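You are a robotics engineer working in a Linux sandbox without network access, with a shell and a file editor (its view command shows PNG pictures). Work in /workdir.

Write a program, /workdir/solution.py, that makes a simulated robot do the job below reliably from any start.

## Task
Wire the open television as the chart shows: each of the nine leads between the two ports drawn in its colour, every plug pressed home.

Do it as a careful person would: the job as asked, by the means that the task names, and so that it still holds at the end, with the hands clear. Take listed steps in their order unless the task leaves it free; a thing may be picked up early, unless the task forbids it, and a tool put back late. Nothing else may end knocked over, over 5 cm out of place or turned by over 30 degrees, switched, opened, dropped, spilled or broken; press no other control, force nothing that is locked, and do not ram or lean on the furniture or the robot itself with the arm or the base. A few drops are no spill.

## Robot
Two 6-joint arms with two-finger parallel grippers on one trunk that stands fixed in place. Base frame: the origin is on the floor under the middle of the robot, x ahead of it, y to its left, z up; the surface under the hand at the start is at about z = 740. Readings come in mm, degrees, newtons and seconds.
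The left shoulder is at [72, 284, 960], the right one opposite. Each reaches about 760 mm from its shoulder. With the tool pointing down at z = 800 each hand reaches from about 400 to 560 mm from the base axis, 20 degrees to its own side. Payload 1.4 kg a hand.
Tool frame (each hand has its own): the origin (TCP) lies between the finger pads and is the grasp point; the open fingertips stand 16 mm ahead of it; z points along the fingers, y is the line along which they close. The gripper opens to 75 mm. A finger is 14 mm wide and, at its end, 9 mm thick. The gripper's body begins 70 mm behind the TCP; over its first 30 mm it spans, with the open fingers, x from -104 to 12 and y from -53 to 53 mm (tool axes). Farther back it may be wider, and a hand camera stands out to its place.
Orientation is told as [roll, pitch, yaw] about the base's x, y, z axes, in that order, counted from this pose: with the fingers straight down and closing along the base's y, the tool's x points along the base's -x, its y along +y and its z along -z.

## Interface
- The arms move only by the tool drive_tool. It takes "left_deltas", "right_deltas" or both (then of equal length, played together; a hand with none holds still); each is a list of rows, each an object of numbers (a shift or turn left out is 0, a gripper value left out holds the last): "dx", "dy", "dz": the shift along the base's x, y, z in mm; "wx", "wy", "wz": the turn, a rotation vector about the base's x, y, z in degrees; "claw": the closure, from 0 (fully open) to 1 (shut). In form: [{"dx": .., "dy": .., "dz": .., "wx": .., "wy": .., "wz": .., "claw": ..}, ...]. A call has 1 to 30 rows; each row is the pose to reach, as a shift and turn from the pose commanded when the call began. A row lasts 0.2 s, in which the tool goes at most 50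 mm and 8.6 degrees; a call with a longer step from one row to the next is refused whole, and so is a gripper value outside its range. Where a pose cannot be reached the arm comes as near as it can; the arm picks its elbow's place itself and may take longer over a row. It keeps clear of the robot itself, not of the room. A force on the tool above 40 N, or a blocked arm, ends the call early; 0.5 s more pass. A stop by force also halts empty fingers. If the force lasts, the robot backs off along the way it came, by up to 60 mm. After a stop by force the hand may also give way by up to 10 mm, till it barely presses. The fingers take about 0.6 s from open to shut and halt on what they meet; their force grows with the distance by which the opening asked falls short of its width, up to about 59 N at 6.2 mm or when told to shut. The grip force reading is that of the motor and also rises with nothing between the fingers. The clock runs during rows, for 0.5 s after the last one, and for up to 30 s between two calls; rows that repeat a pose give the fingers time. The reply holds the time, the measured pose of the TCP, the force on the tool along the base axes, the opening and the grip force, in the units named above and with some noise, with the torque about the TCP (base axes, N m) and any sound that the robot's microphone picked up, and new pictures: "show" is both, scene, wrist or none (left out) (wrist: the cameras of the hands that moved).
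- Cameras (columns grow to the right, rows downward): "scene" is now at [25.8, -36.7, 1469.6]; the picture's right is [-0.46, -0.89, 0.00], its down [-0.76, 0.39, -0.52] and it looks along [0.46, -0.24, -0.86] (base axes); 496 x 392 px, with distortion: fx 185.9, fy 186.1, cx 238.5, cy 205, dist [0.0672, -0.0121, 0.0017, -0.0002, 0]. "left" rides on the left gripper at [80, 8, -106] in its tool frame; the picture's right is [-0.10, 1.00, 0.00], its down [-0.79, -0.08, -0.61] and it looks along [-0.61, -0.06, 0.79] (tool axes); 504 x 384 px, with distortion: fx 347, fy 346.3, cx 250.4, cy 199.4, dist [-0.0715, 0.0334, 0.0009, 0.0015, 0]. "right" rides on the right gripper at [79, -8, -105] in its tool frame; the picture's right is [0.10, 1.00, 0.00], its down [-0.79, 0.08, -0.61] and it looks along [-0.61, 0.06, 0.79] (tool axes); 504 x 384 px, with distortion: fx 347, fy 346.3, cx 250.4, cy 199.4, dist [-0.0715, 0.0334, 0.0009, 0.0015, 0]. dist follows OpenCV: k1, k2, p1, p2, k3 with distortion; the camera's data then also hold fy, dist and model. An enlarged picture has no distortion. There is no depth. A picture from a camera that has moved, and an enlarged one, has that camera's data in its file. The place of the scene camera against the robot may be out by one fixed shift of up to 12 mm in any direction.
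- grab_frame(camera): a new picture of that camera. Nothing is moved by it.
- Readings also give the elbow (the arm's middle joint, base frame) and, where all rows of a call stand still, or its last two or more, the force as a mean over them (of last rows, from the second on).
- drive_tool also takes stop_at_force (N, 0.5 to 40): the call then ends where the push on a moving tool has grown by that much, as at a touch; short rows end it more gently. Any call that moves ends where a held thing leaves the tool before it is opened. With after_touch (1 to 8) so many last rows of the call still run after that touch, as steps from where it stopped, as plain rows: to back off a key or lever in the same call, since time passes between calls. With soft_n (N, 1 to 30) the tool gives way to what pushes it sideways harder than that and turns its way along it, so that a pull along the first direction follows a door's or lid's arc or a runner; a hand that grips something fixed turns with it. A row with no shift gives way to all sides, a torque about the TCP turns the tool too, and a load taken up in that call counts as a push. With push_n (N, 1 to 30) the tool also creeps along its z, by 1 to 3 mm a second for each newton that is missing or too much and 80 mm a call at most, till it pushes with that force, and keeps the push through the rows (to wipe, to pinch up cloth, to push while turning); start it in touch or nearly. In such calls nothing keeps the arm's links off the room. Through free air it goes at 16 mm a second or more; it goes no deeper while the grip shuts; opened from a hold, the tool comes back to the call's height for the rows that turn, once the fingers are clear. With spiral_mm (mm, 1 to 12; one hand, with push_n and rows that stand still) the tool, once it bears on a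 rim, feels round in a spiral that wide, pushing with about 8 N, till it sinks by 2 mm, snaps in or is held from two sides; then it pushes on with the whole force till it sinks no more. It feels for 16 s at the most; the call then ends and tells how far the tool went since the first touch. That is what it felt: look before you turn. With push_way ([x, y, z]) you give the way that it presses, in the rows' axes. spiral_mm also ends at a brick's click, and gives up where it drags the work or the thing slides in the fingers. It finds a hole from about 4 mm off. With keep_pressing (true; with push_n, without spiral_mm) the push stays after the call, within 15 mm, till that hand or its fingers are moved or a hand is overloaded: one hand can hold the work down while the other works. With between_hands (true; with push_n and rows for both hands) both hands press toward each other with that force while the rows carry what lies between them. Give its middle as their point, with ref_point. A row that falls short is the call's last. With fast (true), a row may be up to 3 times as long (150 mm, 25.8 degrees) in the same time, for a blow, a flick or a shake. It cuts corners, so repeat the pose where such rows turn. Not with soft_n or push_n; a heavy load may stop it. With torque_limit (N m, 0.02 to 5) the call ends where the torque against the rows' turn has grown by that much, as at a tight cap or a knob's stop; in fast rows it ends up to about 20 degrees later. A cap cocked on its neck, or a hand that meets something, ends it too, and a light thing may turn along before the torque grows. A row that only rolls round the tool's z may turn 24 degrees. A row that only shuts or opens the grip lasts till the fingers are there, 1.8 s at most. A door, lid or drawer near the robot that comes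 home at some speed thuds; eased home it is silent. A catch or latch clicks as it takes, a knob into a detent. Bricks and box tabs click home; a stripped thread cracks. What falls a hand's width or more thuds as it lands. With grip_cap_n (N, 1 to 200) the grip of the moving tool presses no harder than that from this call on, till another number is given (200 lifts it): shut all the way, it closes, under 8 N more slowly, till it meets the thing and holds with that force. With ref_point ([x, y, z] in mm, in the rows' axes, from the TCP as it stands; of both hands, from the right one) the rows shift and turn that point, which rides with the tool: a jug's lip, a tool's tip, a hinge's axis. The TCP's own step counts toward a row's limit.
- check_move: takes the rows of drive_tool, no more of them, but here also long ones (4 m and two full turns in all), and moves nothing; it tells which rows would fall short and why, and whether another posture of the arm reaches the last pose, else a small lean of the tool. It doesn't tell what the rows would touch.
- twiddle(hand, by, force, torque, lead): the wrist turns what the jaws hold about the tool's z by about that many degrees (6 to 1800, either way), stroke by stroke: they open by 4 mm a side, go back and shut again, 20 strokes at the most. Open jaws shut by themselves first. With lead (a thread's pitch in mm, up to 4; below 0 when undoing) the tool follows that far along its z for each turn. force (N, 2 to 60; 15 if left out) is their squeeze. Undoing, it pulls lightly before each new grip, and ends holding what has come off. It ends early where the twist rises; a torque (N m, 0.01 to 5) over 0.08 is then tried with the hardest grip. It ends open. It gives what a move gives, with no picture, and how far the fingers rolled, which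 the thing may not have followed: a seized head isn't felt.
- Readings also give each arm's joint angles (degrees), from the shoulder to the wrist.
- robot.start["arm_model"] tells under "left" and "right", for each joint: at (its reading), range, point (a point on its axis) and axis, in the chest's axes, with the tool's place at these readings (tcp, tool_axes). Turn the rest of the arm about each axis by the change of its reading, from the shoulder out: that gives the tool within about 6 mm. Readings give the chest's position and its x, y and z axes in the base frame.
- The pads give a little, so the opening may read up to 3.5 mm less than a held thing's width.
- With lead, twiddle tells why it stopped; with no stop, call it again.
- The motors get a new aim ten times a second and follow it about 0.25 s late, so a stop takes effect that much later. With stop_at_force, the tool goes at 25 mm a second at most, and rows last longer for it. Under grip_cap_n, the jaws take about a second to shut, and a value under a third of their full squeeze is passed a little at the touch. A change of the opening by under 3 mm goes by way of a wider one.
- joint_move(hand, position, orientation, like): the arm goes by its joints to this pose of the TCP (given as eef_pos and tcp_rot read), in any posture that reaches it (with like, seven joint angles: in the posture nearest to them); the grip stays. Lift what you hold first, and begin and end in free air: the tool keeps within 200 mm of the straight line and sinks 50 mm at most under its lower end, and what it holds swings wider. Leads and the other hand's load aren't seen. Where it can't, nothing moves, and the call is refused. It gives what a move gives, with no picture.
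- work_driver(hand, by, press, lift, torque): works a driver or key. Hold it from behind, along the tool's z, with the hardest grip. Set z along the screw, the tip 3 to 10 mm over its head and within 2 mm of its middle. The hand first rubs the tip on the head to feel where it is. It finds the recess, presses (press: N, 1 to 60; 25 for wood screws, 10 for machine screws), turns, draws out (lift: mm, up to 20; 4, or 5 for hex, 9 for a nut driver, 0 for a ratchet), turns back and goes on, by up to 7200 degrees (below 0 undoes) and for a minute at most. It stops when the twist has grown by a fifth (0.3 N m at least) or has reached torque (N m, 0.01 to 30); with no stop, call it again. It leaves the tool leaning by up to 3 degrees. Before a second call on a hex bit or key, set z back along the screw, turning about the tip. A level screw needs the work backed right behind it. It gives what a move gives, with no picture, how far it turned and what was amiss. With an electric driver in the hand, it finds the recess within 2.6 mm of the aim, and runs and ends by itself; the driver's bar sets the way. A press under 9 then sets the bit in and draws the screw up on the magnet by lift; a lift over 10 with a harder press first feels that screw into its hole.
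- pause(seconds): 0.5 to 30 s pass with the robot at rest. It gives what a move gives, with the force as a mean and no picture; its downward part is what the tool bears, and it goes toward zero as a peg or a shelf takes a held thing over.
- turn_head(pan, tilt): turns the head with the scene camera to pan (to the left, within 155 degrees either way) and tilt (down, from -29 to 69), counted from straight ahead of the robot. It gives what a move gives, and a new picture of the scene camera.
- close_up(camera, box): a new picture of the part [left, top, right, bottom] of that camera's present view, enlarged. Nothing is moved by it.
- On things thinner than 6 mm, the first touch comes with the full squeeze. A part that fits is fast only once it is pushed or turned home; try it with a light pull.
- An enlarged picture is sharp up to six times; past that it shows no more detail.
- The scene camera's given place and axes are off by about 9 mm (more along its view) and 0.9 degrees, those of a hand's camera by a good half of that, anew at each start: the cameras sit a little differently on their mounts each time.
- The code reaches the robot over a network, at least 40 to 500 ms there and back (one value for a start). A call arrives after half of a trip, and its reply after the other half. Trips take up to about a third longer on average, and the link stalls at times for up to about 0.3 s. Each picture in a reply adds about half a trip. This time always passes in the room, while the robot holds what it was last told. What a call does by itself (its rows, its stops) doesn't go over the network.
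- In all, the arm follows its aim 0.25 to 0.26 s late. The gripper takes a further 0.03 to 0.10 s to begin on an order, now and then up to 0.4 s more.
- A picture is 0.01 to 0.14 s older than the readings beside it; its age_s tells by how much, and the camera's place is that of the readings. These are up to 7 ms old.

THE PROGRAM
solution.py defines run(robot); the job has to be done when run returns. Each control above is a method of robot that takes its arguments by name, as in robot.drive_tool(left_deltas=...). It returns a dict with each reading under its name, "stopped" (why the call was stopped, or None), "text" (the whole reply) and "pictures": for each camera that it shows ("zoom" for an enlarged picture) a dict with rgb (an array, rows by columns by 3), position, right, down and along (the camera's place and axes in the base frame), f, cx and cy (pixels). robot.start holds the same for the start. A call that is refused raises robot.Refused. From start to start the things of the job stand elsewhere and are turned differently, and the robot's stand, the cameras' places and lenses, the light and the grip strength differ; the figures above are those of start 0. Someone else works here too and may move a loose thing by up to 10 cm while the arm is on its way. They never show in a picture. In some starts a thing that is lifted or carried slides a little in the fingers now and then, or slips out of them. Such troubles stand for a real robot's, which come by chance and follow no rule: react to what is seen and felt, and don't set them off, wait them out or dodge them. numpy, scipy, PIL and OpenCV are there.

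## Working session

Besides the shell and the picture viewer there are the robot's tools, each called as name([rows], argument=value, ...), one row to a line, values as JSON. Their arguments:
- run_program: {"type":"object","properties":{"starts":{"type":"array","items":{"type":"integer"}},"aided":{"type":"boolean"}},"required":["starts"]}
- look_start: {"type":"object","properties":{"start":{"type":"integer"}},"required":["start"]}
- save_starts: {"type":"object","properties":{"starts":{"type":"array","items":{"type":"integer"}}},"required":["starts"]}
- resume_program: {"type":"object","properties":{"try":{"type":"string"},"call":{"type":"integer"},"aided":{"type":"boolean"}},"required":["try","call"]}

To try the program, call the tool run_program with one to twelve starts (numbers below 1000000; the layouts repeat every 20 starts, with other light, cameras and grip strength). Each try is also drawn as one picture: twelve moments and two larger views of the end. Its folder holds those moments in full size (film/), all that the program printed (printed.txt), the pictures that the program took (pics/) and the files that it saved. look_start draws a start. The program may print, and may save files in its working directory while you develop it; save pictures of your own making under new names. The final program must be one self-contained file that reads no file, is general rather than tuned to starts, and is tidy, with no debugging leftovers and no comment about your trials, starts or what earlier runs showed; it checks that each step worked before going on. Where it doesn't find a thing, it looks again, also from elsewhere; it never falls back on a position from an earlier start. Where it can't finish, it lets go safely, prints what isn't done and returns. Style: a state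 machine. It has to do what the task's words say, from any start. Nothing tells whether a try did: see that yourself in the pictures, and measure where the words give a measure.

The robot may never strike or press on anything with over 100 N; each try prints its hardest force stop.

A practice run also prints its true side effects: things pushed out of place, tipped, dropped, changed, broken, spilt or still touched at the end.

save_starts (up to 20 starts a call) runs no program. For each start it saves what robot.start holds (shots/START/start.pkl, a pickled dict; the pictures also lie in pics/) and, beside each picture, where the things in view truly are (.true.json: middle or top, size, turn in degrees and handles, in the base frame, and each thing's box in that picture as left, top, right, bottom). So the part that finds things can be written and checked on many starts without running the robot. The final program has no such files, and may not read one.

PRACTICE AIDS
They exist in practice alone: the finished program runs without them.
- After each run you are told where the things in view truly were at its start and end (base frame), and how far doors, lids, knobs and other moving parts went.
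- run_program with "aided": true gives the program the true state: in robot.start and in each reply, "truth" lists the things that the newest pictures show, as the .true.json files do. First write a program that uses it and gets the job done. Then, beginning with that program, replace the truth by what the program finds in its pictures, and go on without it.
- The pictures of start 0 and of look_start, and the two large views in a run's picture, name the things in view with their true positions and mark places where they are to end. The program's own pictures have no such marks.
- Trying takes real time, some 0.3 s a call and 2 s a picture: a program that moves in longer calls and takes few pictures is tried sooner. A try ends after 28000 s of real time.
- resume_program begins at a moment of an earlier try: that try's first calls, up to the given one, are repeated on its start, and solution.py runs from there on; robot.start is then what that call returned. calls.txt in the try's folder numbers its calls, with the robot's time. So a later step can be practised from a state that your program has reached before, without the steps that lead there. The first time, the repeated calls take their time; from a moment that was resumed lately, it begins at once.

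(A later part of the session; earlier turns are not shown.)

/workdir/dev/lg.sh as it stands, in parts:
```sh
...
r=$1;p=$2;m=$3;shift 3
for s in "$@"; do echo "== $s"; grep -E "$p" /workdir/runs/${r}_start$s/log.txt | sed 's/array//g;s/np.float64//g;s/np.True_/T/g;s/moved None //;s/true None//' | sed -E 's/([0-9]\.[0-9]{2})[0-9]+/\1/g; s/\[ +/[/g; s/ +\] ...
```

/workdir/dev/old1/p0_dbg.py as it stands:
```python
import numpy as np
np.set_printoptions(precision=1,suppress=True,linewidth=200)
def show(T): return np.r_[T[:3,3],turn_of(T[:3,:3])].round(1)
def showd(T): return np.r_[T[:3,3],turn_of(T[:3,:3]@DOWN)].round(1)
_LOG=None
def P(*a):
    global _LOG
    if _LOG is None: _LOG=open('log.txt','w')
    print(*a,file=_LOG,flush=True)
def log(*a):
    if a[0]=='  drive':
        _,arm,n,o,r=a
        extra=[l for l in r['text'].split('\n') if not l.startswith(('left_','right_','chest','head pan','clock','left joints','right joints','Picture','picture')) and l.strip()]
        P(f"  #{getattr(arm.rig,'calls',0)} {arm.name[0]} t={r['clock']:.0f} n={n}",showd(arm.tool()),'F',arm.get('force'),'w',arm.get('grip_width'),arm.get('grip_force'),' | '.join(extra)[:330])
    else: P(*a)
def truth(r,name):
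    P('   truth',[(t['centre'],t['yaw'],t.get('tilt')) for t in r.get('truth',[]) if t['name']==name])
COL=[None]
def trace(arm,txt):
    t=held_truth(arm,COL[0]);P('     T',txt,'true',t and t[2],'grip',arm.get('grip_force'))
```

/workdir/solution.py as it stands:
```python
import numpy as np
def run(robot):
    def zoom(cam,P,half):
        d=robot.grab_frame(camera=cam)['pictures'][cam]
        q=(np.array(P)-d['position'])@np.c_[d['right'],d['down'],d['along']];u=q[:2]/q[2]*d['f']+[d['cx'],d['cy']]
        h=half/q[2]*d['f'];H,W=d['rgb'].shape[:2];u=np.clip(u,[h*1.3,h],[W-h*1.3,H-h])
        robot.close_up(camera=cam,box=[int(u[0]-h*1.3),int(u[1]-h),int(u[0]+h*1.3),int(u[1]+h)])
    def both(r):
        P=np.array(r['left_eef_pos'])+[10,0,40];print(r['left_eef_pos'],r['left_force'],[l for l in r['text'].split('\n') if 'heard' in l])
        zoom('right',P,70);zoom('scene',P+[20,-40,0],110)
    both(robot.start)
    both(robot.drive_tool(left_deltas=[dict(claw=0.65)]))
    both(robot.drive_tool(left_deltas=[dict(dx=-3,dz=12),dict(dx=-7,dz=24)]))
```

View /workdir/dev/a.png

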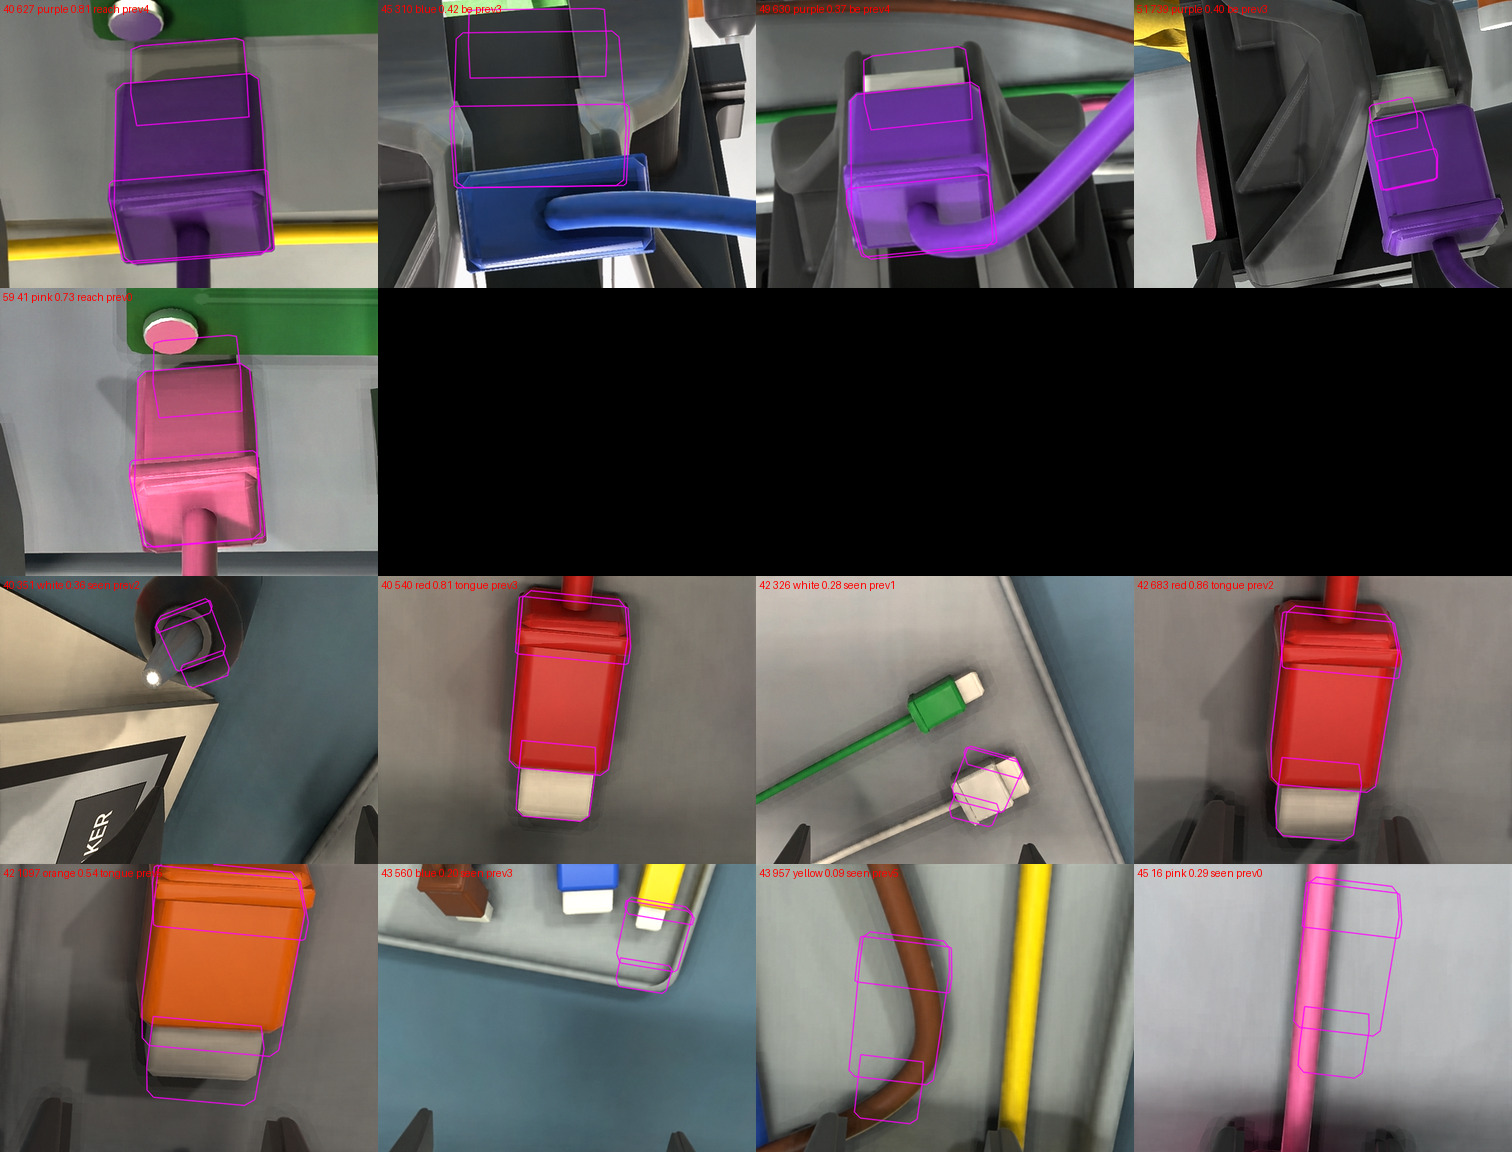

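```bash
cd /workdir/runs; f(){ awk -v c="$2" '$1=="STATE"&&$2=="find"&&$3==c&&!d{p=1} p{print} p&&($1=="SETBACK"||$2=="stand"){d=1;p=0}' 046_start$1/log.txt | grep -v "^set\|^STATE" | sed 's/array//g;s/np.float64//g;s/moved None//;s/true None//;s/tilt [0-9.]*//' | tr -s ' ' | cut -c1-${3:-135}; }; f 42 red; echo; f 44 red 175 | tail -7; echo; f 45 pink; echo; f 42 white | head -2; f 40 white | head -2;  for s in 40 42 43 44 45 47 49 51 52 53 58 59; do grep "^found" 046_start$s/log.txt | head -9 | cut -d' ' -f2 | tr '\n' ' '; echo; done
```

```text
found 1.96 [([ -93.3, -415.7, -39.5, 170. ]), ([ 149.8, -455.8, -39.5, -10. ])]
 #676 r t=1513 n=20 [ 81.4 -73.3 154.2 0.4 -0.5 -0.3] F [-3. -1.5 -1.1] w 69.8 stops so far: 1
sight right 20 [ 5.7 -10.9 -3.8 1.3 0.9 -1.2] 0.87
 #678 r t=1517 n=13 [ 146.2 -455.1 28.1 -0.1 0.3 -9.7] F [-1.6 0.8 1. ] w 59.8 stops so far: 1
 lying 679 [ 152.7 -485.5 -45. ] hd -9.69 sh 0.97 
 #680 r t=1522 n=13 [ 152. -485.1 -15.3 0. 0.1 -9.7] F [-1.3 0.2 -0.3] w 15.9 stops so far: 1
 lying 681 [ 153. -483.2 -48.2] hd -10.13 sh 0.85 
 #682 r t=1526 n=11 [ 153.3 -483.5 -28.5 -0. -0.1 -10.1] F [ 0.7 -0.8 -0.4] w 15.9 stops so far: 1
 lying 683 [ 154.4 -481.7 -49.3] hd -10.45 sh 0.86 
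 #684 r t=1531 n=13 [ 156. -483.6 -32.2 -0.4 -0.4 -10.5] F [-3.3 0.7 1.8] w 15.9 stops so far: 1
 land [ 1.4 -1.9 7.6]
 #685 r t=1532 n=1 [ 156.3 -484. -31.5 -0.4 -0.4 -10.5] F [ 3.9 -1.6 1.8] w 15.9 stops so far: 1
 #686 r t=1535 n=12 [ 156.8 -484.2 -32.1 -0.6 -0.6 -10.6] F [-1.6 -0.2 2.4] w 15.9 stops so far: 1
 land [ 2.3 -2.6 7.7]
 #687 r t=1536 n=1 [ 156.6 -483.3 -32. -0.7 -0.7 -10.5] F [-3.4 1.3 2.1] w 15.9 stops so far: 1
 #688 r t=1540 n=12 [ 156. -484.3 -32. -0.8 -0.8 -10.6] F [ 4. -1.5 0.7] w 15.9 stops so far: 1
 land [ 1.5 -2.8 7.8]
 #689 r t=1541 n=1 [ 156. -483.7 -32.5 -1. -0.6 -10.5] F [-3.8 0.7 0.6] w 0.1 stops so far: 1
SETBACK pick the fingers missed its tongue

 #427 r t=906 n=13 [ 227.6 -417.2 32.5 -0.5 -0.2 -1.4] F [ 3.7 -1. 1.2] w 59.5 
 lying 428 [ 232.1 -436.2 -45.2] hd -3.18 sh 0.96 
 #429 r t=912 n=13 [ 257.3 -451.4 4.8 -3.2 -6.1 -3.2] F [-1.1 0.1 5.9] w 16.1 
 #430 r t=915 n=12 [ 262.1 -454.3 0.2 -3.7 -7. -3.2] F [ 3.1 -3.1 9.8] w 16.2 
 lying 431 [ 229.3 -431.5 -48.8] hd -3.54 sh 0.79 
 #432 r t=920 n=13 [ 285.3 -461. -4.2 -6.2 -12.6 -3.2] F [ 0.6 -0.1 0.1] w 15.9 stops so far: 1 | stopped in row 13 (right hand): the arm was blocked (hand on something outsid
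SETBACK pick a move was stopped (stopped in row 13 (right hand): the arm was blocked (hand on something outside); the commanded pose is now the measured one)

found 2.2 [([ 178.3, -391.3, -39.5, -10. ]), ([ -67.8, -345.2, -39.5, 170. ])]
 #10 r t=21 n=22 [ 81.4 -71. 149.2 0. -0.2 0.2] F [-1.8 -1.7 0.8] w 69.8 
sight right 20 [ 7.9 -0.1 1.8 -2.9 -2.1 -1.4] 0.94
 #12 r t=25 n=12 [ 175.4 -392.2 24.1 -0.1 1. -10.4] F [-5.4 0.4 -1.3] w 60.2 
 lying 13 [ 152.7 -372.6 -60.5] hd -11.31 sh 0.83 
 #14 r t=29 n=14 [ 152.4 -376.2 -28. -0.5 -0. -11.2] F [ 3.4 -0.7 -0.5] w 16.1 
 #15 r t=32 n=11 [ 153.5 -372.5 -29.3 -0.5 -0.2 -11.2] F [ 6.1 -0.6 1. ] w 16.1 
 lying 16 [ 149.3 -368.8 -62.4] hd -12.23 sh 0.29 
SETBACK pick its plug isn't where it was seen

found 1.72 [([ 141.2, -362.8, -39.5, -140. ]), ([ -77. , -321. , -39.5, 180. ])]
 #323 r t=715 n=21 [ 80.9 -69.7 153.5 0.2 -0.3 -0. ] F [0.6 0.7 0.1] w 69.5 stops so far: 1
found 1.23 [([ 330.2, -363.2, -39.5, 140. ]), ([ 335.5, -535.5, -39.5, 110. ])]
 #348 r t=732 n=19 [ 78.9 -71.3 151.7 0.1 0.2 0.1] F [-3. -3.2 0.2] w 69.2 
2.22 2.22 1.23 1.22 1.21 2.19 2.07 2.07 2.03 
2.16 2.18 1.72 1.97 2.16 1.96 1.96 1.99 1.55 
2.15 2.1 1.88 2.0 2.0 2.01 1.99 2.01 1.89 
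2.22 2.23 1.92 2.14 1.88 1.89 2.15 1.4 1.93 
2.2 2.22 2.22 2.01 1.19 1.08 1.21 2.08 1.96 
2.19 2.18 0.8 1.72 0.79 1.71 0.96 1.71 2.2 
2.25 1.89 1.18 1.18 1.18 2.2 1.41 1.38 1.54 
2.18 2.1 2.0 2.2 1.51 2.21 1.46 
2.2 2.13 2.04 2.23 1.98 2.19 1.87 1.92 2.21 
2.19 1.8 2.01 2.2 0.73 0.65 0.44 0.47 0.2 
2.21 2.13 1.05 1.5 1.49 2.1 1.73 0.71 0.84 
2.2 2.16 
```

```bash
cd /workdir/dev; ls -la; cat mk.sh; wc -l p*.py
```

```text
total 26020
drwxr-xr-x 6 agent agent     4096 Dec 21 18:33 .
drwxr-xr-x 7 agent agent     4096 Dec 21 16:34 ..
-rw-r--r-- 1 agent agent  1738170 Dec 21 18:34 a.png
-rw-r--r-- 1 agent agent      564 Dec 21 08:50 all.py
-rw-r--r-- 1 agent agent   707095 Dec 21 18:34 b.png
-rw-r--r-- 1 agent agent  6960670 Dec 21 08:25 ba0.pkl
-rw-r--r-- 1 agent agent     2890 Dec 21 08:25 ba0.py
-rw-r--r-- 1 agent agent 11035071 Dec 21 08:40 ba1.pkl
-rw-r--r-- 1 agent agent     3200 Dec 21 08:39 ba1.py
-rw-r--r-- 1 agent agent      659 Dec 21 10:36 boxes.py
-rw-r--r-- 1 agent agent      163 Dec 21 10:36 boxes.txt
-rw-r--r-- 1 agent agent      495 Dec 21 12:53 dm.py
-rw-r--r-- 1 agent agent     1006 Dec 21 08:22 dv.py
-rw-r--r-- 1 agent agent      660 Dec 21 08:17 e1.py
-rw-r--r-- 1 agent agent      633 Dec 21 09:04 e10.py
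-rw-r--r-- 1 agent agent      836 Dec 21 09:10 e11.py
-rw-r--r-- 1 agent agent      822 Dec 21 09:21 e12.py
-rw-r--r-- 1 agent agent      533 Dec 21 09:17 e13.py
-rw-r--r-- 1 agent agent     1022 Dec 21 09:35 e14.py
-rw-r--r-- 1 agent agent     1787 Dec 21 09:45 e15.py
-rw-r--r-- 1 agent agent     1199 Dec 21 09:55 e16.py
-rw-r--r-- 1 agent agent      990 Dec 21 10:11 e17.py
-rw-r--r-- 1 agent agent      743 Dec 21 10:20 e18.py
-rw-r--r-- 1 agent agent     1296 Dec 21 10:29 e19.py
-rw-r--r-- 1 agent agent      999 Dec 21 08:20 e2.py
-rw-r--r-- 1 agent agent     9865 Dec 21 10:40 e20.py
-rw-r--r-- 1 agent agent     2207 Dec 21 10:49 e21.py
-rw-r--r-- 1 agent agent     6373 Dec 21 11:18 e22.py
-rw-r--r-- 1 agent agent     4767 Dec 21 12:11 e22lib.py
-rw-r--r-- 1 agent agent     1582 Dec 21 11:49 e23.py
-rw-r--r-- 1 agent agent     1428 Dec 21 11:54 e24.py
-rw-r--r-- 1 agent agent     9210 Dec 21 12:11 e25.py
-rw-r--r-- 1 agent agent     9131 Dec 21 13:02 e26.py
-rw-r--r-- 1 agent agent     1960 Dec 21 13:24 e27.py
-rw-r--r-- 1 agent agent     1569 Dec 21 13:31 e28.py
-rw-r--r-- 1 agent agent      970 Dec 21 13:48 e29.py
-rw-r--r-- 1 agent agent      774 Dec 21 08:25 e3.py
-rw-r--r-- 1 agent agent     1004 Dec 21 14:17 e30.py
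-rw-r--r-- 1 agent agent      157 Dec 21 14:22 e31.py
-rw-r--r-- 1 agent agent      592 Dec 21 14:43 e32.py
-rw-r--r-- 1 agent agent      721 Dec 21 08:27 e4.py
-rw-r--r-- 1 agent agent     1620 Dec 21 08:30 e5.py
-rw-r--r-- 1 agent agent      452 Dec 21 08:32 e6.py
-rw-r--r-- 1 agent agent      989 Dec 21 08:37 e7.py
-rw-r--r-- 1 agent agent      800 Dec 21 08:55 e8.py
-rw-r--r-- 1 agent agent      748 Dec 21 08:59 e9.py
-rw-r--r-- 1 agent agent     4433 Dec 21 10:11 ecommon.py
-rw-r--r-- 1 agent agent     1336 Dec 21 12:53 elas.py
-rw-r--r-- 1 agent agent     3774 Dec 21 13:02 etools.py
-rw-r--r-- 1 agent agent     1394 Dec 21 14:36 ev.py
-rw-r--r-- 1 agent agent      728 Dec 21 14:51 ev2.py
-rw-r--r-- 1 agent agent      492 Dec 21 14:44 fake.py
-rw-r--r-- 1 agent agent      889 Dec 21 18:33 ff.py
-rw-r--r-- 1 agent agent     2356 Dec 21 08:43 fing.py
-rw-r--r-- 1 agent agent     3076 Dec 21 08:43 fing2.py
-rw-r--r-- 1 agent agent     1728 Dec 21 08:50 fitrect.py
-rw-r--r-- 1 agent agent      715 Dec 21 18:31 g.py
-rw-r--r-- 1 agent agent     1106 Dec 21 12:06 hd.py
-rw-r--r-- 1 agent agent     1617 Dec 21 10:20 held.py
-rw-r--r-- 1 agent agent      546 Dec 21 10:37 held2.py
-rw-r--r-- 1 agent agent      901 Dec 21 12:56 hplan.py
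-rw-r--r-- 1 agent agent      754 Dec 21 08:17 kin0.py
-rw-r--r-- 1 agent agent     1049 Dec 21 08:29 lay.py
-rw-r--r-- 1 agent agent     6602 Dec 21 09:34 layouts.pkl
-rwxr-xr-x 1 agent agent      371 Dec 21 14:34 lg.sh
-rw-r--r-- 1 agent agent     4095 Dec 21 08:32 lib.py
-rw-r--r-- 1 agent agent      858 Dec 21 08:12 m.py
-rw-r--r-- 1 agent agent  1523767 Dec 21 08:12 m0.png
-rw-r--r-- 1 agent agent  1530735 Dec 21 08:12 m12.png
-rw-r--r-- 1 agent agent   529994 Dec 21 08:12 m18.png
-rw-r--r-- 1 agent agent  1521283 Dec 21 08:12 m6.png
-rwxr-xr-x 1 agent agent      132 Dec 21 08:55 mk.sh
-rw-r--r-- 1 agent agent      409 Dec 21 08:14 mont.py
-rw-r--r-- 1 agent agent      636 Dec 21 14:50 mt.py
-rw-r--r-- 1 agent agent     4138 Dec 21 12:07 np3.py
drwxr-xr-x 2 agent agent     4096 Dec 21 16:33 old1
drwxr-xr-x 2 agent agent     4096 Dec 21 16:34 old2
drwxr-xr-x 2 agent agent     4096 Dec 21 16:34 old3
drwxr-xr-x 2 agent agent     4096 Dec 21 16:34 old4
-rw-r--r-- 1 agent agent     7279 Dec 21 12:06 old_p3.py
-rw-r--r-- 1 agent agent     1087 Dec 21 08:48 ortho.py
-rw-r--r-- 1 agent agent     1255 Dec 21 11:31 ov.py
-rw-r--r-- 1 agent agent     3200 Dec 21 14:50 p0_dbg.py
-rw-r--r-- 1 agent agent    10475 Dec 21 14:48 p1_geom.py
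-rw-r--r-- 1 agent agent     6620 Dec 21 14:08 p2_tv.py
-rw-r--r-- 1 agent agent     9872 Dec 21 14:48 p3_plug.py
-rw-r--r-- 1 agent agent     5029 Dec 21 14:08 p4_hand.py
-rw-r--r-- 1 agent agent    10963 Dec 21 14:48 p5_arm.py
-rw-r--r-- 1 agent agent    13764 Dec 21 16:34 p6_work.py
-rw-r--r-- 1 agent agent    11506 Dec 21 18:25 p7_job.py
-rw-r--r-- 1 agent agent      151 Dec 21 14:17 p8_dbg.py
-rw-r--r-- 1 agent agent     1608 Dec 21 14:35 pd.py
-rw-r--r-- 1 agent agent   546030 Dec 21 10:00 plate.pkl
-rw-r--r-- 1 agent agent      756 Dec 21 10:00 plate.py
-rw-r--r-- 1 agent agent     1223 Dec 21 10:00 plate2.py
-rw-r--r-- 1 agent agent      886 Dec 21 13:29 plot.py
-rw-r--r-- 1 agent agent      536 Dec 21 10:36 reach.py
-rw-r--r-- 1 agent agent      680 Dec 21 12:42 reach2.py
-rw-r--r-- 1 agent agent     4758 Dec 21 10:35 reg.pkl
-rw-r--r-- 1 agent agent      620 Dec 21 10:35 reg.py
-rw-r--r-- 1 agent agent     1742 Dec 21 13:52 sets040.pkl
-rw-r--r-- 1 agent agent      759 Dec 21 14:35 sh.py
-rw-r--r-- 1 agent agent     2781 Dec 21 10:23 shape.py
-rw-r--r-- 1 agent agent      860 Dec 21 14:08 t.py
-rw-r--r-- 1 agent agent     1692 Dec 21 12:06 t1.py
-rw-r--r-- 1 agent agent     1351 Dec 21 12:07 t2.py
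-rw-r--r-- 1 agent agent     1518 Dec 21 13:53 t3.py
-rw-r--r-- 1 agent agent     1096 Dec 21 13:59 t4.py
-rw-r--r-- 1 agent agent     1084 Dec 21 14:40 top.py
-rwxr-xr-x 1 agent agent      840 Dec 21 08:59 v.sh
-rw-r--r-- 1 agent agent      789 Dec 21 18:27 x1.py
-rw-r--r-- 1 agent agent      493 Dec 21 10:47 zv.py
#!/bin/bash
cd /workdir/dev; cat p[0-8]_*.py "$@" > ../solution.py; python -c "import ast;ast.parse(open('../solution.py').read())"
   43 p0_dbg.py
  270 p1_geom.py
  138 p2_tv.py
  198 p3_plug.py
  102 p4_hand.py
  225 p5_arm.py
  290 p6_work.py
  264 p7_job.py
    6 p8_dbg.py
   30 pd.py
   16 plate.py
   18 plate2.py
   12 plot.py
 1612 total
```

```bash
cd /workdir/dev; cat p0_dbg.py p1_geom.py p2_tv.py
```

```text
import numpy as np,pickle
np.set_printoptions(precision=1,suppress=True,linewidth=200)
def show(T): return np.r_[T[:3,3],turn_of(T[:3,:3])].round(1)
def showd(T): return np.r_[T[:3,3],turn_of(T[:3,:3]@DOWN)].round(1)
_LOG=None;_N=[0];_TRUTH=[[]]
def P(*a):
    global _LOG
    if _LOG is None: _LOG=open('log.txt','w')
    print(*[round(float(v),2) if isinstance(v,(float,np.floating)) else v for v in a],file=_LOG,flush=True)
def log(*a):
    if a[0]=='  drive':
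        _,arm,n,o,r=a
        extra=[l for l in r['text'].split('\n') if not l.startswith(('left_','right_','chest','head pan','clock','left joints','right joints','Picture','picture','force stops so far')) and l.strip()]
        P(f"  #{_N[0]} {arm.name[0]} t={r['clock']:.0f} n={n}",showd(arm.tool()),'F',arm.get('force'),'w',arm.get('grip_width'),' | '.join(extra)[:330])
    else: P(*a)
def trs(col): return [(np.round(t['centre'],1).tolist(),t['yaw'],t.get('tilt')) for t in _TRUTH[0] if t['name']==col+' plug']
def near_truth(arm,col):
    ts=trs(col);p=arm.read()[:3,3]
    return min(ts,key=lambda t:norm(t[0]-p)) if ts else None
def dbg_truth(rig,lead,tag): P('  truth',tag,trs(lead.colour))
def dbg_keep(arm,pic,tag,lead,T,share,guess=None,socket=None):
    t=near_truth(arm,lead.colour);tool=arm.tool()
    import cv2
    pickle.dump(dict(n=_N[0],tag=tag,col=lead.colour,w=lead.width,P=T,share=share,guess=guess,socket=socket,T=pic.T,tool=tool,mount=arm.mount,held=arm.held,base=arm.rig.base,truth=t,opening=float(arm.get('grip_width')),f=pic.f,c=pic.c,mask=cv2.imencode('.png',pic.mask)[1]),open(f'k{_N[0]:04d}{tag}.pkl','wb'))
    if tag=='held': W=tool@T;P('  held',_N[0],'a',angle_of(T),'grip',apply(T,GRIP_POINT),'moved',show(inv(guess)@T)[:3],'sh',share,'tilt',np.degrees(np.arccos(-W[2,2])),'true',t and t[2])
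    elif tag=='slot': P('  slot',_N[0],T[:3,3],'sh',share)
    else: P('  '+tag,_N[0],T[:3,3],'tilt',np.degrees(np.arccos(-T[2,2])),'hd',heading(T[:3,2]),'moved',None if guess is None else show(inv(guess)@T),'sh',share,'true',t and t[2])
def dbg_look(arm,tag,lead,socket):
    pic=arm.look(np.vstack([mouth(socket)+lattice([-9,9],[-13,13],[0]),round_plug(arm.plug(),3)]));dbg_keep(arm,pic,tag,lead,arm.plug(),0,None,socket)
def dbg_over(rig): rig.look(lattice([-40,250],[-250,340],[0]))
ONLY=None
def dbg_choose(job):
    global _SEED
    _SEED=int(job.rig.robot.start['pictures']['scene']['rgb'].astype(int).sum())
    if ONLY: keep=ONLY(_SEED);job.leads=[l for l in job.leads if l.colour in keep]
    P('base',show(inv(job.rig.base)),'mounts',job.left.mount_share,job.right.mount_share,[l.colour for l in job.leads])
def dbg_seated(arm,lead):
    if arm.name=='left' and lead.seated and norm(arm.tool()[:3,3]-mouth(lead.seated[-1]))<70:
        socket=lead.seated[-1];G=seated_plug(socket);pic=arm.look(round_plug(G,8))
        dbg_keep(arm,pic,'seated',lead,G,0,None,socket)
def dbg_stands(job,pic):
    P('stands',_N[0],dict(job.rig.sounds),' '.join(f"{l.colour[:3]}{s}{'*' if s in l.seated else ''}={stands_in(pic,l,s):.2f}" for l in job.leads for s in l.sockets))
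    pickle.dump(dict(T=pic.T,f=pic.f,c=pic.c,n=_N[0],seated={l.colour:list(l.seated) for l in job.leads}),open(f's{_N[0]:04d}.pkl','wb'))
import copy
import re
from collections import Counter

import cv2
import numpy as np
from scipy.optimize import linear_sum_assignment
from scipy.sparse import coo_matrix
from scipy.sparse.csgraph import dijkstra
from scipy.spatial.transform import Rotation

# ---------------------------------------------------------------- geometry
# Poses are 4 x 4 matrices; lengths are in mm and angles in degrees.

UP = np.array([0.0, 0.0, 1.0])


def pose(p=(0, 0, 0), R=None):
    T = np.eye(4)
    T[:3, 3] = p
    if R is not None:
        T[:3, :3] = R
    return T


def turn(vector):
    """The rotation matrix of a rotation vector."""
    return Rotation.from_rotvec(np.radians(vector)).as_matrix()


def turn_of(R):
    return np.degrees(Rotation.from_matrix(R).as_rotvec())


def rx(a):
    c, s = np.cos(np.radians(a)), np.sin(np.radians(a))
    return np.array([[1, 0, 0], [0, c, -s], [0, s, c]])


def ry(a):
    c, s = np.cos(np.radians(a)), np.sin(np.radians(a))
    return np.array([[c, 0, s], [0, 1, 0], [-s, 0, c]])


def rz(a):
    c, s = np.cos(np.radians(a)), np.sin(np.radians(a))
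    return np.array([[c, -s, 0], [s, c, 0], [0, 0, 1]])


def inv(T):
    return pose(-T[:3, :3].T @ T[:3, 3], T[:3, :3].T)


def apply(T, points):
    return np.asarray(points, float) @ T[:3, :3].T + T[:3, 3]


def norm(v):
    return np.linalg.norm(v, axis=-1)


def unit(v):
    v = np.asarray(v, float)
    return v / np.maximum(norm(v), 1e-9)[..., None]


def heading(v):
    return np.degrees(np.arctan2(v[1], v[0]))


def wrap(a):
    return (a + 180) % 360 - 180


def lattice(*axes):
    """All combinations of the given values, one to a row."""
    return np.stack(np.meshgrid(*axes, indexing="ij"), -1).reshape(-1, len(axes)).astype(float)


def span(reach, step):
    return np.arange(-round(reach / step), round(reach / step) + 1) * step


def nudge(x, about):
    """The motion that shifts by x[:3] and turns by x[3:] about a point."""
    R = turn(x[3:])
    return pose(about - R @ about + x[:3], R)


def lifted(T, height):
    return pose(height * UP) @ T


def backed(T, distance):
    return T @ pose(-distance * UP)


def blend(a, b, k):
    """The pose that lies the share k of the way from a to b."""
    return pose((1 - k) * a[:3, 3] + k * b[:3, 3], turn(k * turn_of(b[:3, :3] @ a[:3, :3].T)) @ a[:3, :3])


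class Picture:
    """A picture with its camera, whose pose is T."""

    def __init__(self, data):
        self.rgb = np.asarray(data["rgb"])
        self.size = np.array(self.rgb.shape[1::-1])
        axes = np.column_stack([data["right"], data["down"], data["along"]])
        self.T = pose(data["position"], Rotation.from_matrix(axes).as_matrix())
        self.f = np.array([data["f"], data.get("fy", data["f"])], float)
        self.c = np.array([data["cx"], data["cy"]], float)
        self.dist = np.array(data.get("dist", np.zeros(5)), float)
        self.log = np.log(cv2.GaussianBlur(self.rgb.astype(np.float32), (0, 0), 0.7) + 12)
        self.mask = np.zeros(self.rgb.shape[:2], np.uint8)

    @property
    def eye(self):
        return self.T[:3, 3]

    def project(self, points):
        q = (np.asarray(points, float) - self.eye) @ self.T[:3, :3]
        depth = np.maximum(q[..., 2], 1e-3)
        x, y = np.clip(q[..., 0] / depth, -2, 2), np.clip(q[..., 1] / depth, -2, 2)
        if self.dist.any():
            k1, k2, p1, p2, k3 = self.dist
            r = x * x + y * y
            g = 1 + r * (k1 + r * (k2 + r * k3))
            x, y = x * g + 2 * p1 * x * y + p2 * (r + 2 * x * x), y * g + p1 * (r + 2 * y * y) + 2 * p2 * x * y
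        return np.stack([x, y], -1) * self.f + self.c

    def rays(self, pixels):
        xy = (np.asarray(pixels, float).reshape(-1, 2) - self.c) / self.f
        if self.dist.any():
            xy = cv2.undistortPointsIter(xy[:, None], np.eye(3), self.dist, None, None, (3, 30, 1e-8))[:, 0]
        return unit(np.c_[xy, np.ones(len(xy))] @ self.T[:3, :3].T)

    def on_plane(self, pixels, frame, z):
        """Where the pixels' rays meet the level z of a frame, in that frame."""
        eye, rays = apply(inv(frame), self.eye), self.rays(pixels) @ frame[:3, :3]
        return eye + rays * ((z - eye[2]) / np.minimum(rays[:, 2:], -1e-3))

    def inside(self, uv, margin=0):
        return ((uv >= margin) & (uv <= self.size - 1 - margin)).all(-1)

    def hide(self, points, margin=0):
        """Marks what lies behind the convex body of these points as not to be used."""
        hull = cv2.convexHull(np.round(self.project(points)).astype(np.int32))
        cv2.fillConvexPoly(self.mask, hull, 1)
        if margin:
            cv2.polylines(self.mask, [hull], True, 1, 2 * margin)

    def shows(self, uv, margin=0):
        return self.inside(uv, margin) & (sample(self.mask, uv) == 0)


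def sample(image, uv):
    """The image's values at pixels of any array shape."""
    flat = np.asarray(uv, np.float32).reshape(-1, 2)
    count, width = len(flat), 1024
    flat = np.concatenate([flat, np.zeros((-count % width or width, 2), np.float32)]).reshape(-1, width, 2)
    out = cv2.remap(image, flat, None, cv2.INTER_LINEAR, borderMode=cv2.BORDER_REPLICATE)
    return out.reshape(-1, *image.shape[2:])[:count].reshape(uv.shape[:-1] + image.shape[2:])


class Edges:
    """Points on a model's edges: place, tangent, outward direction and the step in log colour from outside to inside."""

    def __init__(self):
        self.rows = []

    def line(self, a, b, out, step, gap, trim=0.0):
        a, b = np.array(a, float), np.array(b, float)
        length = norm(b - a) - 2 * trim
        count = max(int(round(length / gap)), 1)
        for k in range(count):
            along = trim + length * (k + 0.5) / count
            self.rows.append(np.r_[a + unit(b - a) * along, unit(b - a), out, step])

    def rectangle(self, x0, x1, y0, y1, z, step, gap, trim):
        self.line((x0, y0, z), (x0, y1, z), (-1, 0, 0), step, gap, trim)
        self.line((x1, y0, z), (x1, y1, z), (1, 0, 0), step, gap, trim)
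        self.line((x0, y0, z), (x1, y0, z), (0, -1, 0), step, gap, trim)
        self.line((x0, y1, z), (x1, y1, z), (0, 1, 0), step, gap, trim)

    def done(self):
        return np.array(self.rows)


def edge_pixels(pic, T, edges):
    """The pixels of a model's edge points and their outward normals in the picture."""
    P = apply(T, edges[:, :3])
    uv = pic.project(P)
    along = unit(pic.project(P + 0.2 * edges[:, 3:6] @ T[:3, :3].T) - uv)
    normal = along[:, ::-1] * [1, -1]
    outward = pic.project(P + 0.2 * edges[:, 6:9] @ T[:3, :3].T) - uv
    return uv, normal * np.where((normal * outward).sum(1) < 0, -1, 1)[:, None]


def contrast(change, step):
    """How strongly a change of log colour goes the expected way; with a step of zero, any way counts."""
    return np.where(step.any(-1), (change * step).sum(-1), 0.5 * norm(change))


def seek_edges(pic, uv, normal, step, reach):
    """Looks along each normal for the expected colour step. Gives the offset in pixels and the step's strength."""
    offsets = np.arange(-reach - 2, reach + 3.0)
    side = normal[:, None, ::-1] * [1, -1]
    line = uv[:, None] + offsets[None, :, None] * normal[:, None]
    colours = sum(sample(pic.log, line + k * side) for k in (-1, 0, 1)) / 3
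    slope = contrast(colours[:, :-2] - colours[:, 2:], step[:, None])
    near = 1 - 0.5 * (offsets[2:-2] / (reach + 1)) ** 2
    peak = (slope[:, 1:-1] >= slope[:, :-2]) & (slope[:, 1:-1] >= slope[:, 2:])
    best = (np.where(peak, np.sqrt(np.maximum(slope[:, 1:-1], 0)), 0) * near).argmax(1)
    rows = np.arange(len(uv))
    a, b, c = slope[rows, best], slope[rows, best + 1], slope[rows, best + 2]
    fine = np.clip(0.5 * (a - c) / np.minimum(a - 2 * b + c, -1e-6), -0.5, 0.5)
    return offsets[best + 2] + fine, np.where(peak[rows, best], b, 0)


def score_shifts(pic, T, edges, shifts, gap, cap=0.3, toll=0.0):
    """How many of a model's edge points fit the picture at each shift of its pose T, less a toll for each that shows.

    The colours are probed a gap of pixels to both sides, and their contrast counts up to the cap.
    """
    normal = edge_pixels(pic, T, edges)[1]
    uv = pic.project(apply(T, edges[:, :3]) + shifts[:, None])
    change = sample(pic.log, uv - gap * normal) - sample(pic.log, uv + gap * normal)
    return ((np.clip(contrast(change, edges[:, 9:12]) / cap, -1, 1) - toll) * pic.shows(uv)).sum(1)


def leeway(shifts, turns, ray=None, depth=0.0):
    """How far a pose may be from its guess, as a covariance; along a ray, if one is given, only by the depth."""
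    spread = np.diag(np.r_[shifts, turns] ** 2.0)
    if ray is not None:
        along = np.outer(ray, ray)
        spread[:3, :3] = (np.eye(3) - along) @ spread[:3, :3] @ (np.eye(3) - along) + depth ** 2 * along
    return spread + 1e-6 * np.eye(6)


def fit_edges(pics, edges, T, spread, reaches, about, prior=None, floor=0.06):
    """Moves a model's pose T till its edges lie on those of the pictures. Gives the pose and the share that fits.

    spread: the leeway from the prior, in the model's axes and with turns about a point.
    """
    about, prior = np.array(about, float), T if prior is None else prior
    pull, share = np.linalg.inv(spread), 0.0
    for reach in reaches:
        rows = []
        for pic in pics:
            uv, normal = edge_pixels(pic, T, edges)
            use = pic.shows(uv, 3)
            if use.any():
                uv, normal, part = uv[use], normal[use], edges[use]
                moved = [pic.project(apply(T @ nudge(d, about), part[:, :3])) for d in 0.05 * np.eye(6)]
                slopes = [((m - uv) * normal).sum(1) / 0.05 for m in moved]
                rows += list(np.column_stack([*seek_edges(pic, uv, normal, part[:, 9:12], reach), *slopes]))
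        if len(rows) < 6:
            return T, 0.0
        miss, strength, J = np.split(np.array(rows), [1, 2], axis=1)
        miss, weight = miss[:, 0], np.clip(strength[:, 0] / floor - 1, 0, 1)
        away = inv(prior) @ T
        away = np.r_[apply(away, about) - about, turn_of(away[:3, :3])]
        x, noise = np.zeros(6), max(reach / 2.5, 1.0)
        for scale in (2.0, 1.4, 1.0, 0.7, 0.5, 0.5):
            w = weight / (1 + ((miss - J @ x) / (scale * noise)) ** 2) ** 2 / noise ** 2
            x = np.linalg.solve(J.T @ (J * w[:, None]) + pull, J.T @ (w * miss) - pull @ away)
        T = T @ nudge(x, about)
        share = float((weight * (abs(miss - J @ x) < 1.5 * noise)).mean())
    return T, share


# ---------------------------------------------------------------- the television
# The set's frame: x away from its speakers' edge, y along that edge, z = 0 at the ports' tops.

BOARD_Z = -11.5
GREEN, AMBER, BLUE = (-0.45, 0.75, -0.3), (0.55, 0.15, -0.7), (-0.55, -0.15, 0.7)
BLACK, WHITE = (-0.33, -0.33, -0.33), (0.33, 0.33, 0.33)
BOARDS = [  # x from, x to, y from, y to, z, colour against the chassis
    (54.2, 184.2, -54, 116, BOARD_Z, GREEN),
    (54, 184.5, 155.8, 306, BOARD_Z, AMBER),
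    (201, 229.5, 222.6, 279, BOARD_Z, WHITE),
    (200.5, 230.5, 56, 186, BOARD_Z, GREEN),
    (201.5, 230.3, -69, -19, BOARD_Z, BLUE),
    (92, 176.4, -94, -70, BOARD_Z, AMBER),
    (-17, 9, 62, 114, BOARD_Z, GREEN),
    (-19.2, 19.2, -88.2, 16, -13.5, BLACK),
    (-19.2, 19.2, 153.8, 258, -13.5, BLACK),
    (-16.3, 16.3, 268.5, 324.5, -13.5, BLACK),
]
SOCKETS = np.array([  # x, y and the width of the plug that fits
    (0, 0, 11), (-4, 80, 11), (0, 170, 11), (0, 286, 14), (70, 6, 11), (70, 52, 11),
    (70, 98, 11), (70, 284, 14), (104, -36, 14), (124, 98, 18), (124, 174, 18), (152, -82, 14),
    (168, -6, 14), (168, 58, 18), (166, 284, 11), (215, -50, 14), (215, 128, 18), (215, 244, 11),
], float)
SLOT_DEPTH, SLOT_PLAY = 5.6, 2.4  # a slot's size along x; how much narrower than its plug's body it is


def board_edges():
    edges = Edges()
    for *outline, colour in BOARDS:
        edges.rectangle(*outline, colour, gap=7, trim=3)
    return edges.done()


def slot_edges(sockets, gap=2.5):
    edges = Edges()
    for x, y, width in sockets:
        a, b = SLOT_DEPTH / 2 + 0.25, (width - SLOT_PLAY) / 2 + 0.25
        edges.rectangle(x - a, x + a, y - b, y + b, 0, BLACK, gap, trim=0.8)
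    return edges.done()


SET_MIDDLE = np.array([105, 116, BOARD_Z])
SET_CORNERS = lattice([-35, 245], [-108, 340], [-49, 0])
BOARD_EDGES = board_edges()
SET_EDGES = np.vstack([BOARD_EDGES, slot_edges(SOCKETS)])


def search_set(pic, T, reach, yaws, cell=2.0):
    """Slides and turns the set in its own plane to where the boards' colours fit best. Gives the score and the pose."""
    low, high = np.array([-25.0, -100.0]), np.array([237.0, 330.0])
    shape = tuple(((high - low) / cell).astype(int))
    model = np.zeros((*shape, 3), np.float32)
    for x0, x1, y0, y1, _, colour in BOARDS:
        (i0, j0), (i1, j1) = np.round((np.array([[x0, y0], [x1, y1]]) - low) / cell).astype(int)
        model[i0:i1, j0:j1] = colour

    def detail(image):
        return cv2.GaussianBlur(image, (0, 0), 1) - cv2.GaussianBlur(image, (0, 0), 5)

    model, pad = detail(model), int(reach / cell)
    i, j = np.meshgrid(np.arange(-pad, shape[0] + pad), np.arange(-pad, shape[1] + pad), indexing="ij")
    grid = np.dstack([low[0] + (i + 0.5) * cell, low[1] + (j + 0.5) * cell, np.full(i.shape, BOARD_Z)])
    best = -np.inf, T
    for yaw in yaws:
        turned = T @ nudge(np.array([0, 0, 0, 0, 0, yaw], float), SET_MIDDLE)
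        uv = pic.project(apply(turned, grid))
        seen = pic.shows(uv).astype(np.uint8)
        flat = np.clip(detail(sample(pic.log, uv)), -0.2, 0.2) * cv2.erode(seen, np.ones((5, 5), np.uint8))[..., None]
        score = cv2.matchTemplate(flat, model, cv2.TM_CCORR)
        a, b = np.unravel_index(score.argmax(), score.shape)
        if score[a, b] > best[0]:
            best = score[a, b], turned @ pose([(a - pad) * cell, (b - pad) * cell, 0])
    return best


def locate_set(pic, T, reach, spread):
    """The set's pose from one picture and a guess T, with the share of its edges that fit."""
    start = search_set(pic, T, reach, span(6, 3))[1] if reach else T
    about = pic.on_plane(pic.c * [1, 0.7], start, 0)[0]
    rough = fit_edges([pic], BOARD_EDGES, start, spread, (12, 8, 5), about)[0]
    return fit_edges([pic], SET_EDGES, rough, spread, (4, 3, 2), about, prior=start)


def find_set(pic):
    """The set's pose in the base frame from a wide picture of the table, with the share of its edges that fit."""
    tries = [search_set(pic, pose([300, 200 * k, 789], rz(45 * k)), 300, span(20, 5), 5.0) for k in (-1, 0, 1)]
    return locate_set(pic, max(tries, key=lambda found: found[0])[1], 0, leeway((20, 20, 4), (1, 1, 5)))


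def find_chart(pic):
    """Where the chart's drawing would hang if it were as large as the set, from a wide picture in the set's frame."""
    pic.hide(SET_CORNERS)
    tries = []
    for distance, yaw in lattice(850 * 1.07 ** np.arange(6), [-12, 0, 12]):
        middle = pic.eye + distance * unit(np.array([450, -50, 80]) - pic.eye)
        tries.append(search_set(pic, pose(middle, rz(yaw) @ ry(-60)) @ pose(-SET_MIDDLE), 400, [0], 5.0))
    return max(tries, key=lambda found: found[0])[1]


def read_chart(pic, T):
    """The two sockets of each colour from an enlarged picture of the chart near the pose T, or None."""
    edges = BOARD_EDGES.copy()
    edges[:, 2] = BOARD_Z
    T, share = fit_edges([pic], edges, T, leeway((30, 30, 80), (12, 12, 8)), (14, 10, 7, 5, 3, 3), SET_MIDDLE)
    spots = np.c_[SOCKETS[:, :2], np.full(len(SOCKETS), BOARD_Z)]
    uv = pic.project(apply(T, spots[:, None] + lattice(span(2, 1), span(3, 1), [0])))
    grey = sample(pic.log, pic.project(apply(T, lattice([36], np.arange(-80, 320, 10), [BOARD_Z]))))
    seen = np.median(sample(pic.log, uv), 1) - chroma(np.median(grey, 0))
    names = list(COLOURS) * 2
    cost = np.array([unlikeness(seen, name) for name in names])
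    order = linear_sum_assignment(cost)[1]
    pairs = {name: (order[k], order[k + len(COLOURS)]) for k, name in enumerate(COLOURS)}
    log("chart", share, cost[np.arange(len(names)), order].max())
    if share > 0.6 and pic.inside(uv).all() and all(SOCKETS[a, 2] == SOCKETS[b, 2] for a, b in pairs.values()):
        return pairs
    return None


CHASSIS = (-27, 237, -100, 332, -18)  # x from, x to, y from, y to, top
TRAY_Z = -44.0
PARTS = np.array([  # what stands up from the boards
    (100, 136, 16, 48, 1), (163, 177, 197, 238, 3), (100, 136, 212, 243, 3), (109, 131, 273, 295, -3),
    (64, 76, 173, 212, 3), (65, 77, 231, 253, -2), (135, 161, -50, -30, -4),
] + [(x - 6.5, x + 6.5, y - w / 2 - 1, y + w / 2 + 1, 0) for x, y, w in SOCKETS])
FLOORS = np.array([CHASSIS] + [board[:5] for board in BOARDS])


def top_of(boxes, points, margin=0.0):
    """The height of the highest box under each point."""
    x, y = np.asarray(points)[..., 0, None], np.asarray(points)[..., 1, None]
    over = (x > boxes[:, 0] - margin) & (x < boxes[:, 1] + margin) & (y > boxes[:, 2] - margin) & (y < boxes[:, 3] + margin)
    return np.where(over, boxes[:, 4], TRAY_Z).max(-1)


def mouth(socket):
    return SOCKETS[socket] * [1, 1, 0]
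```

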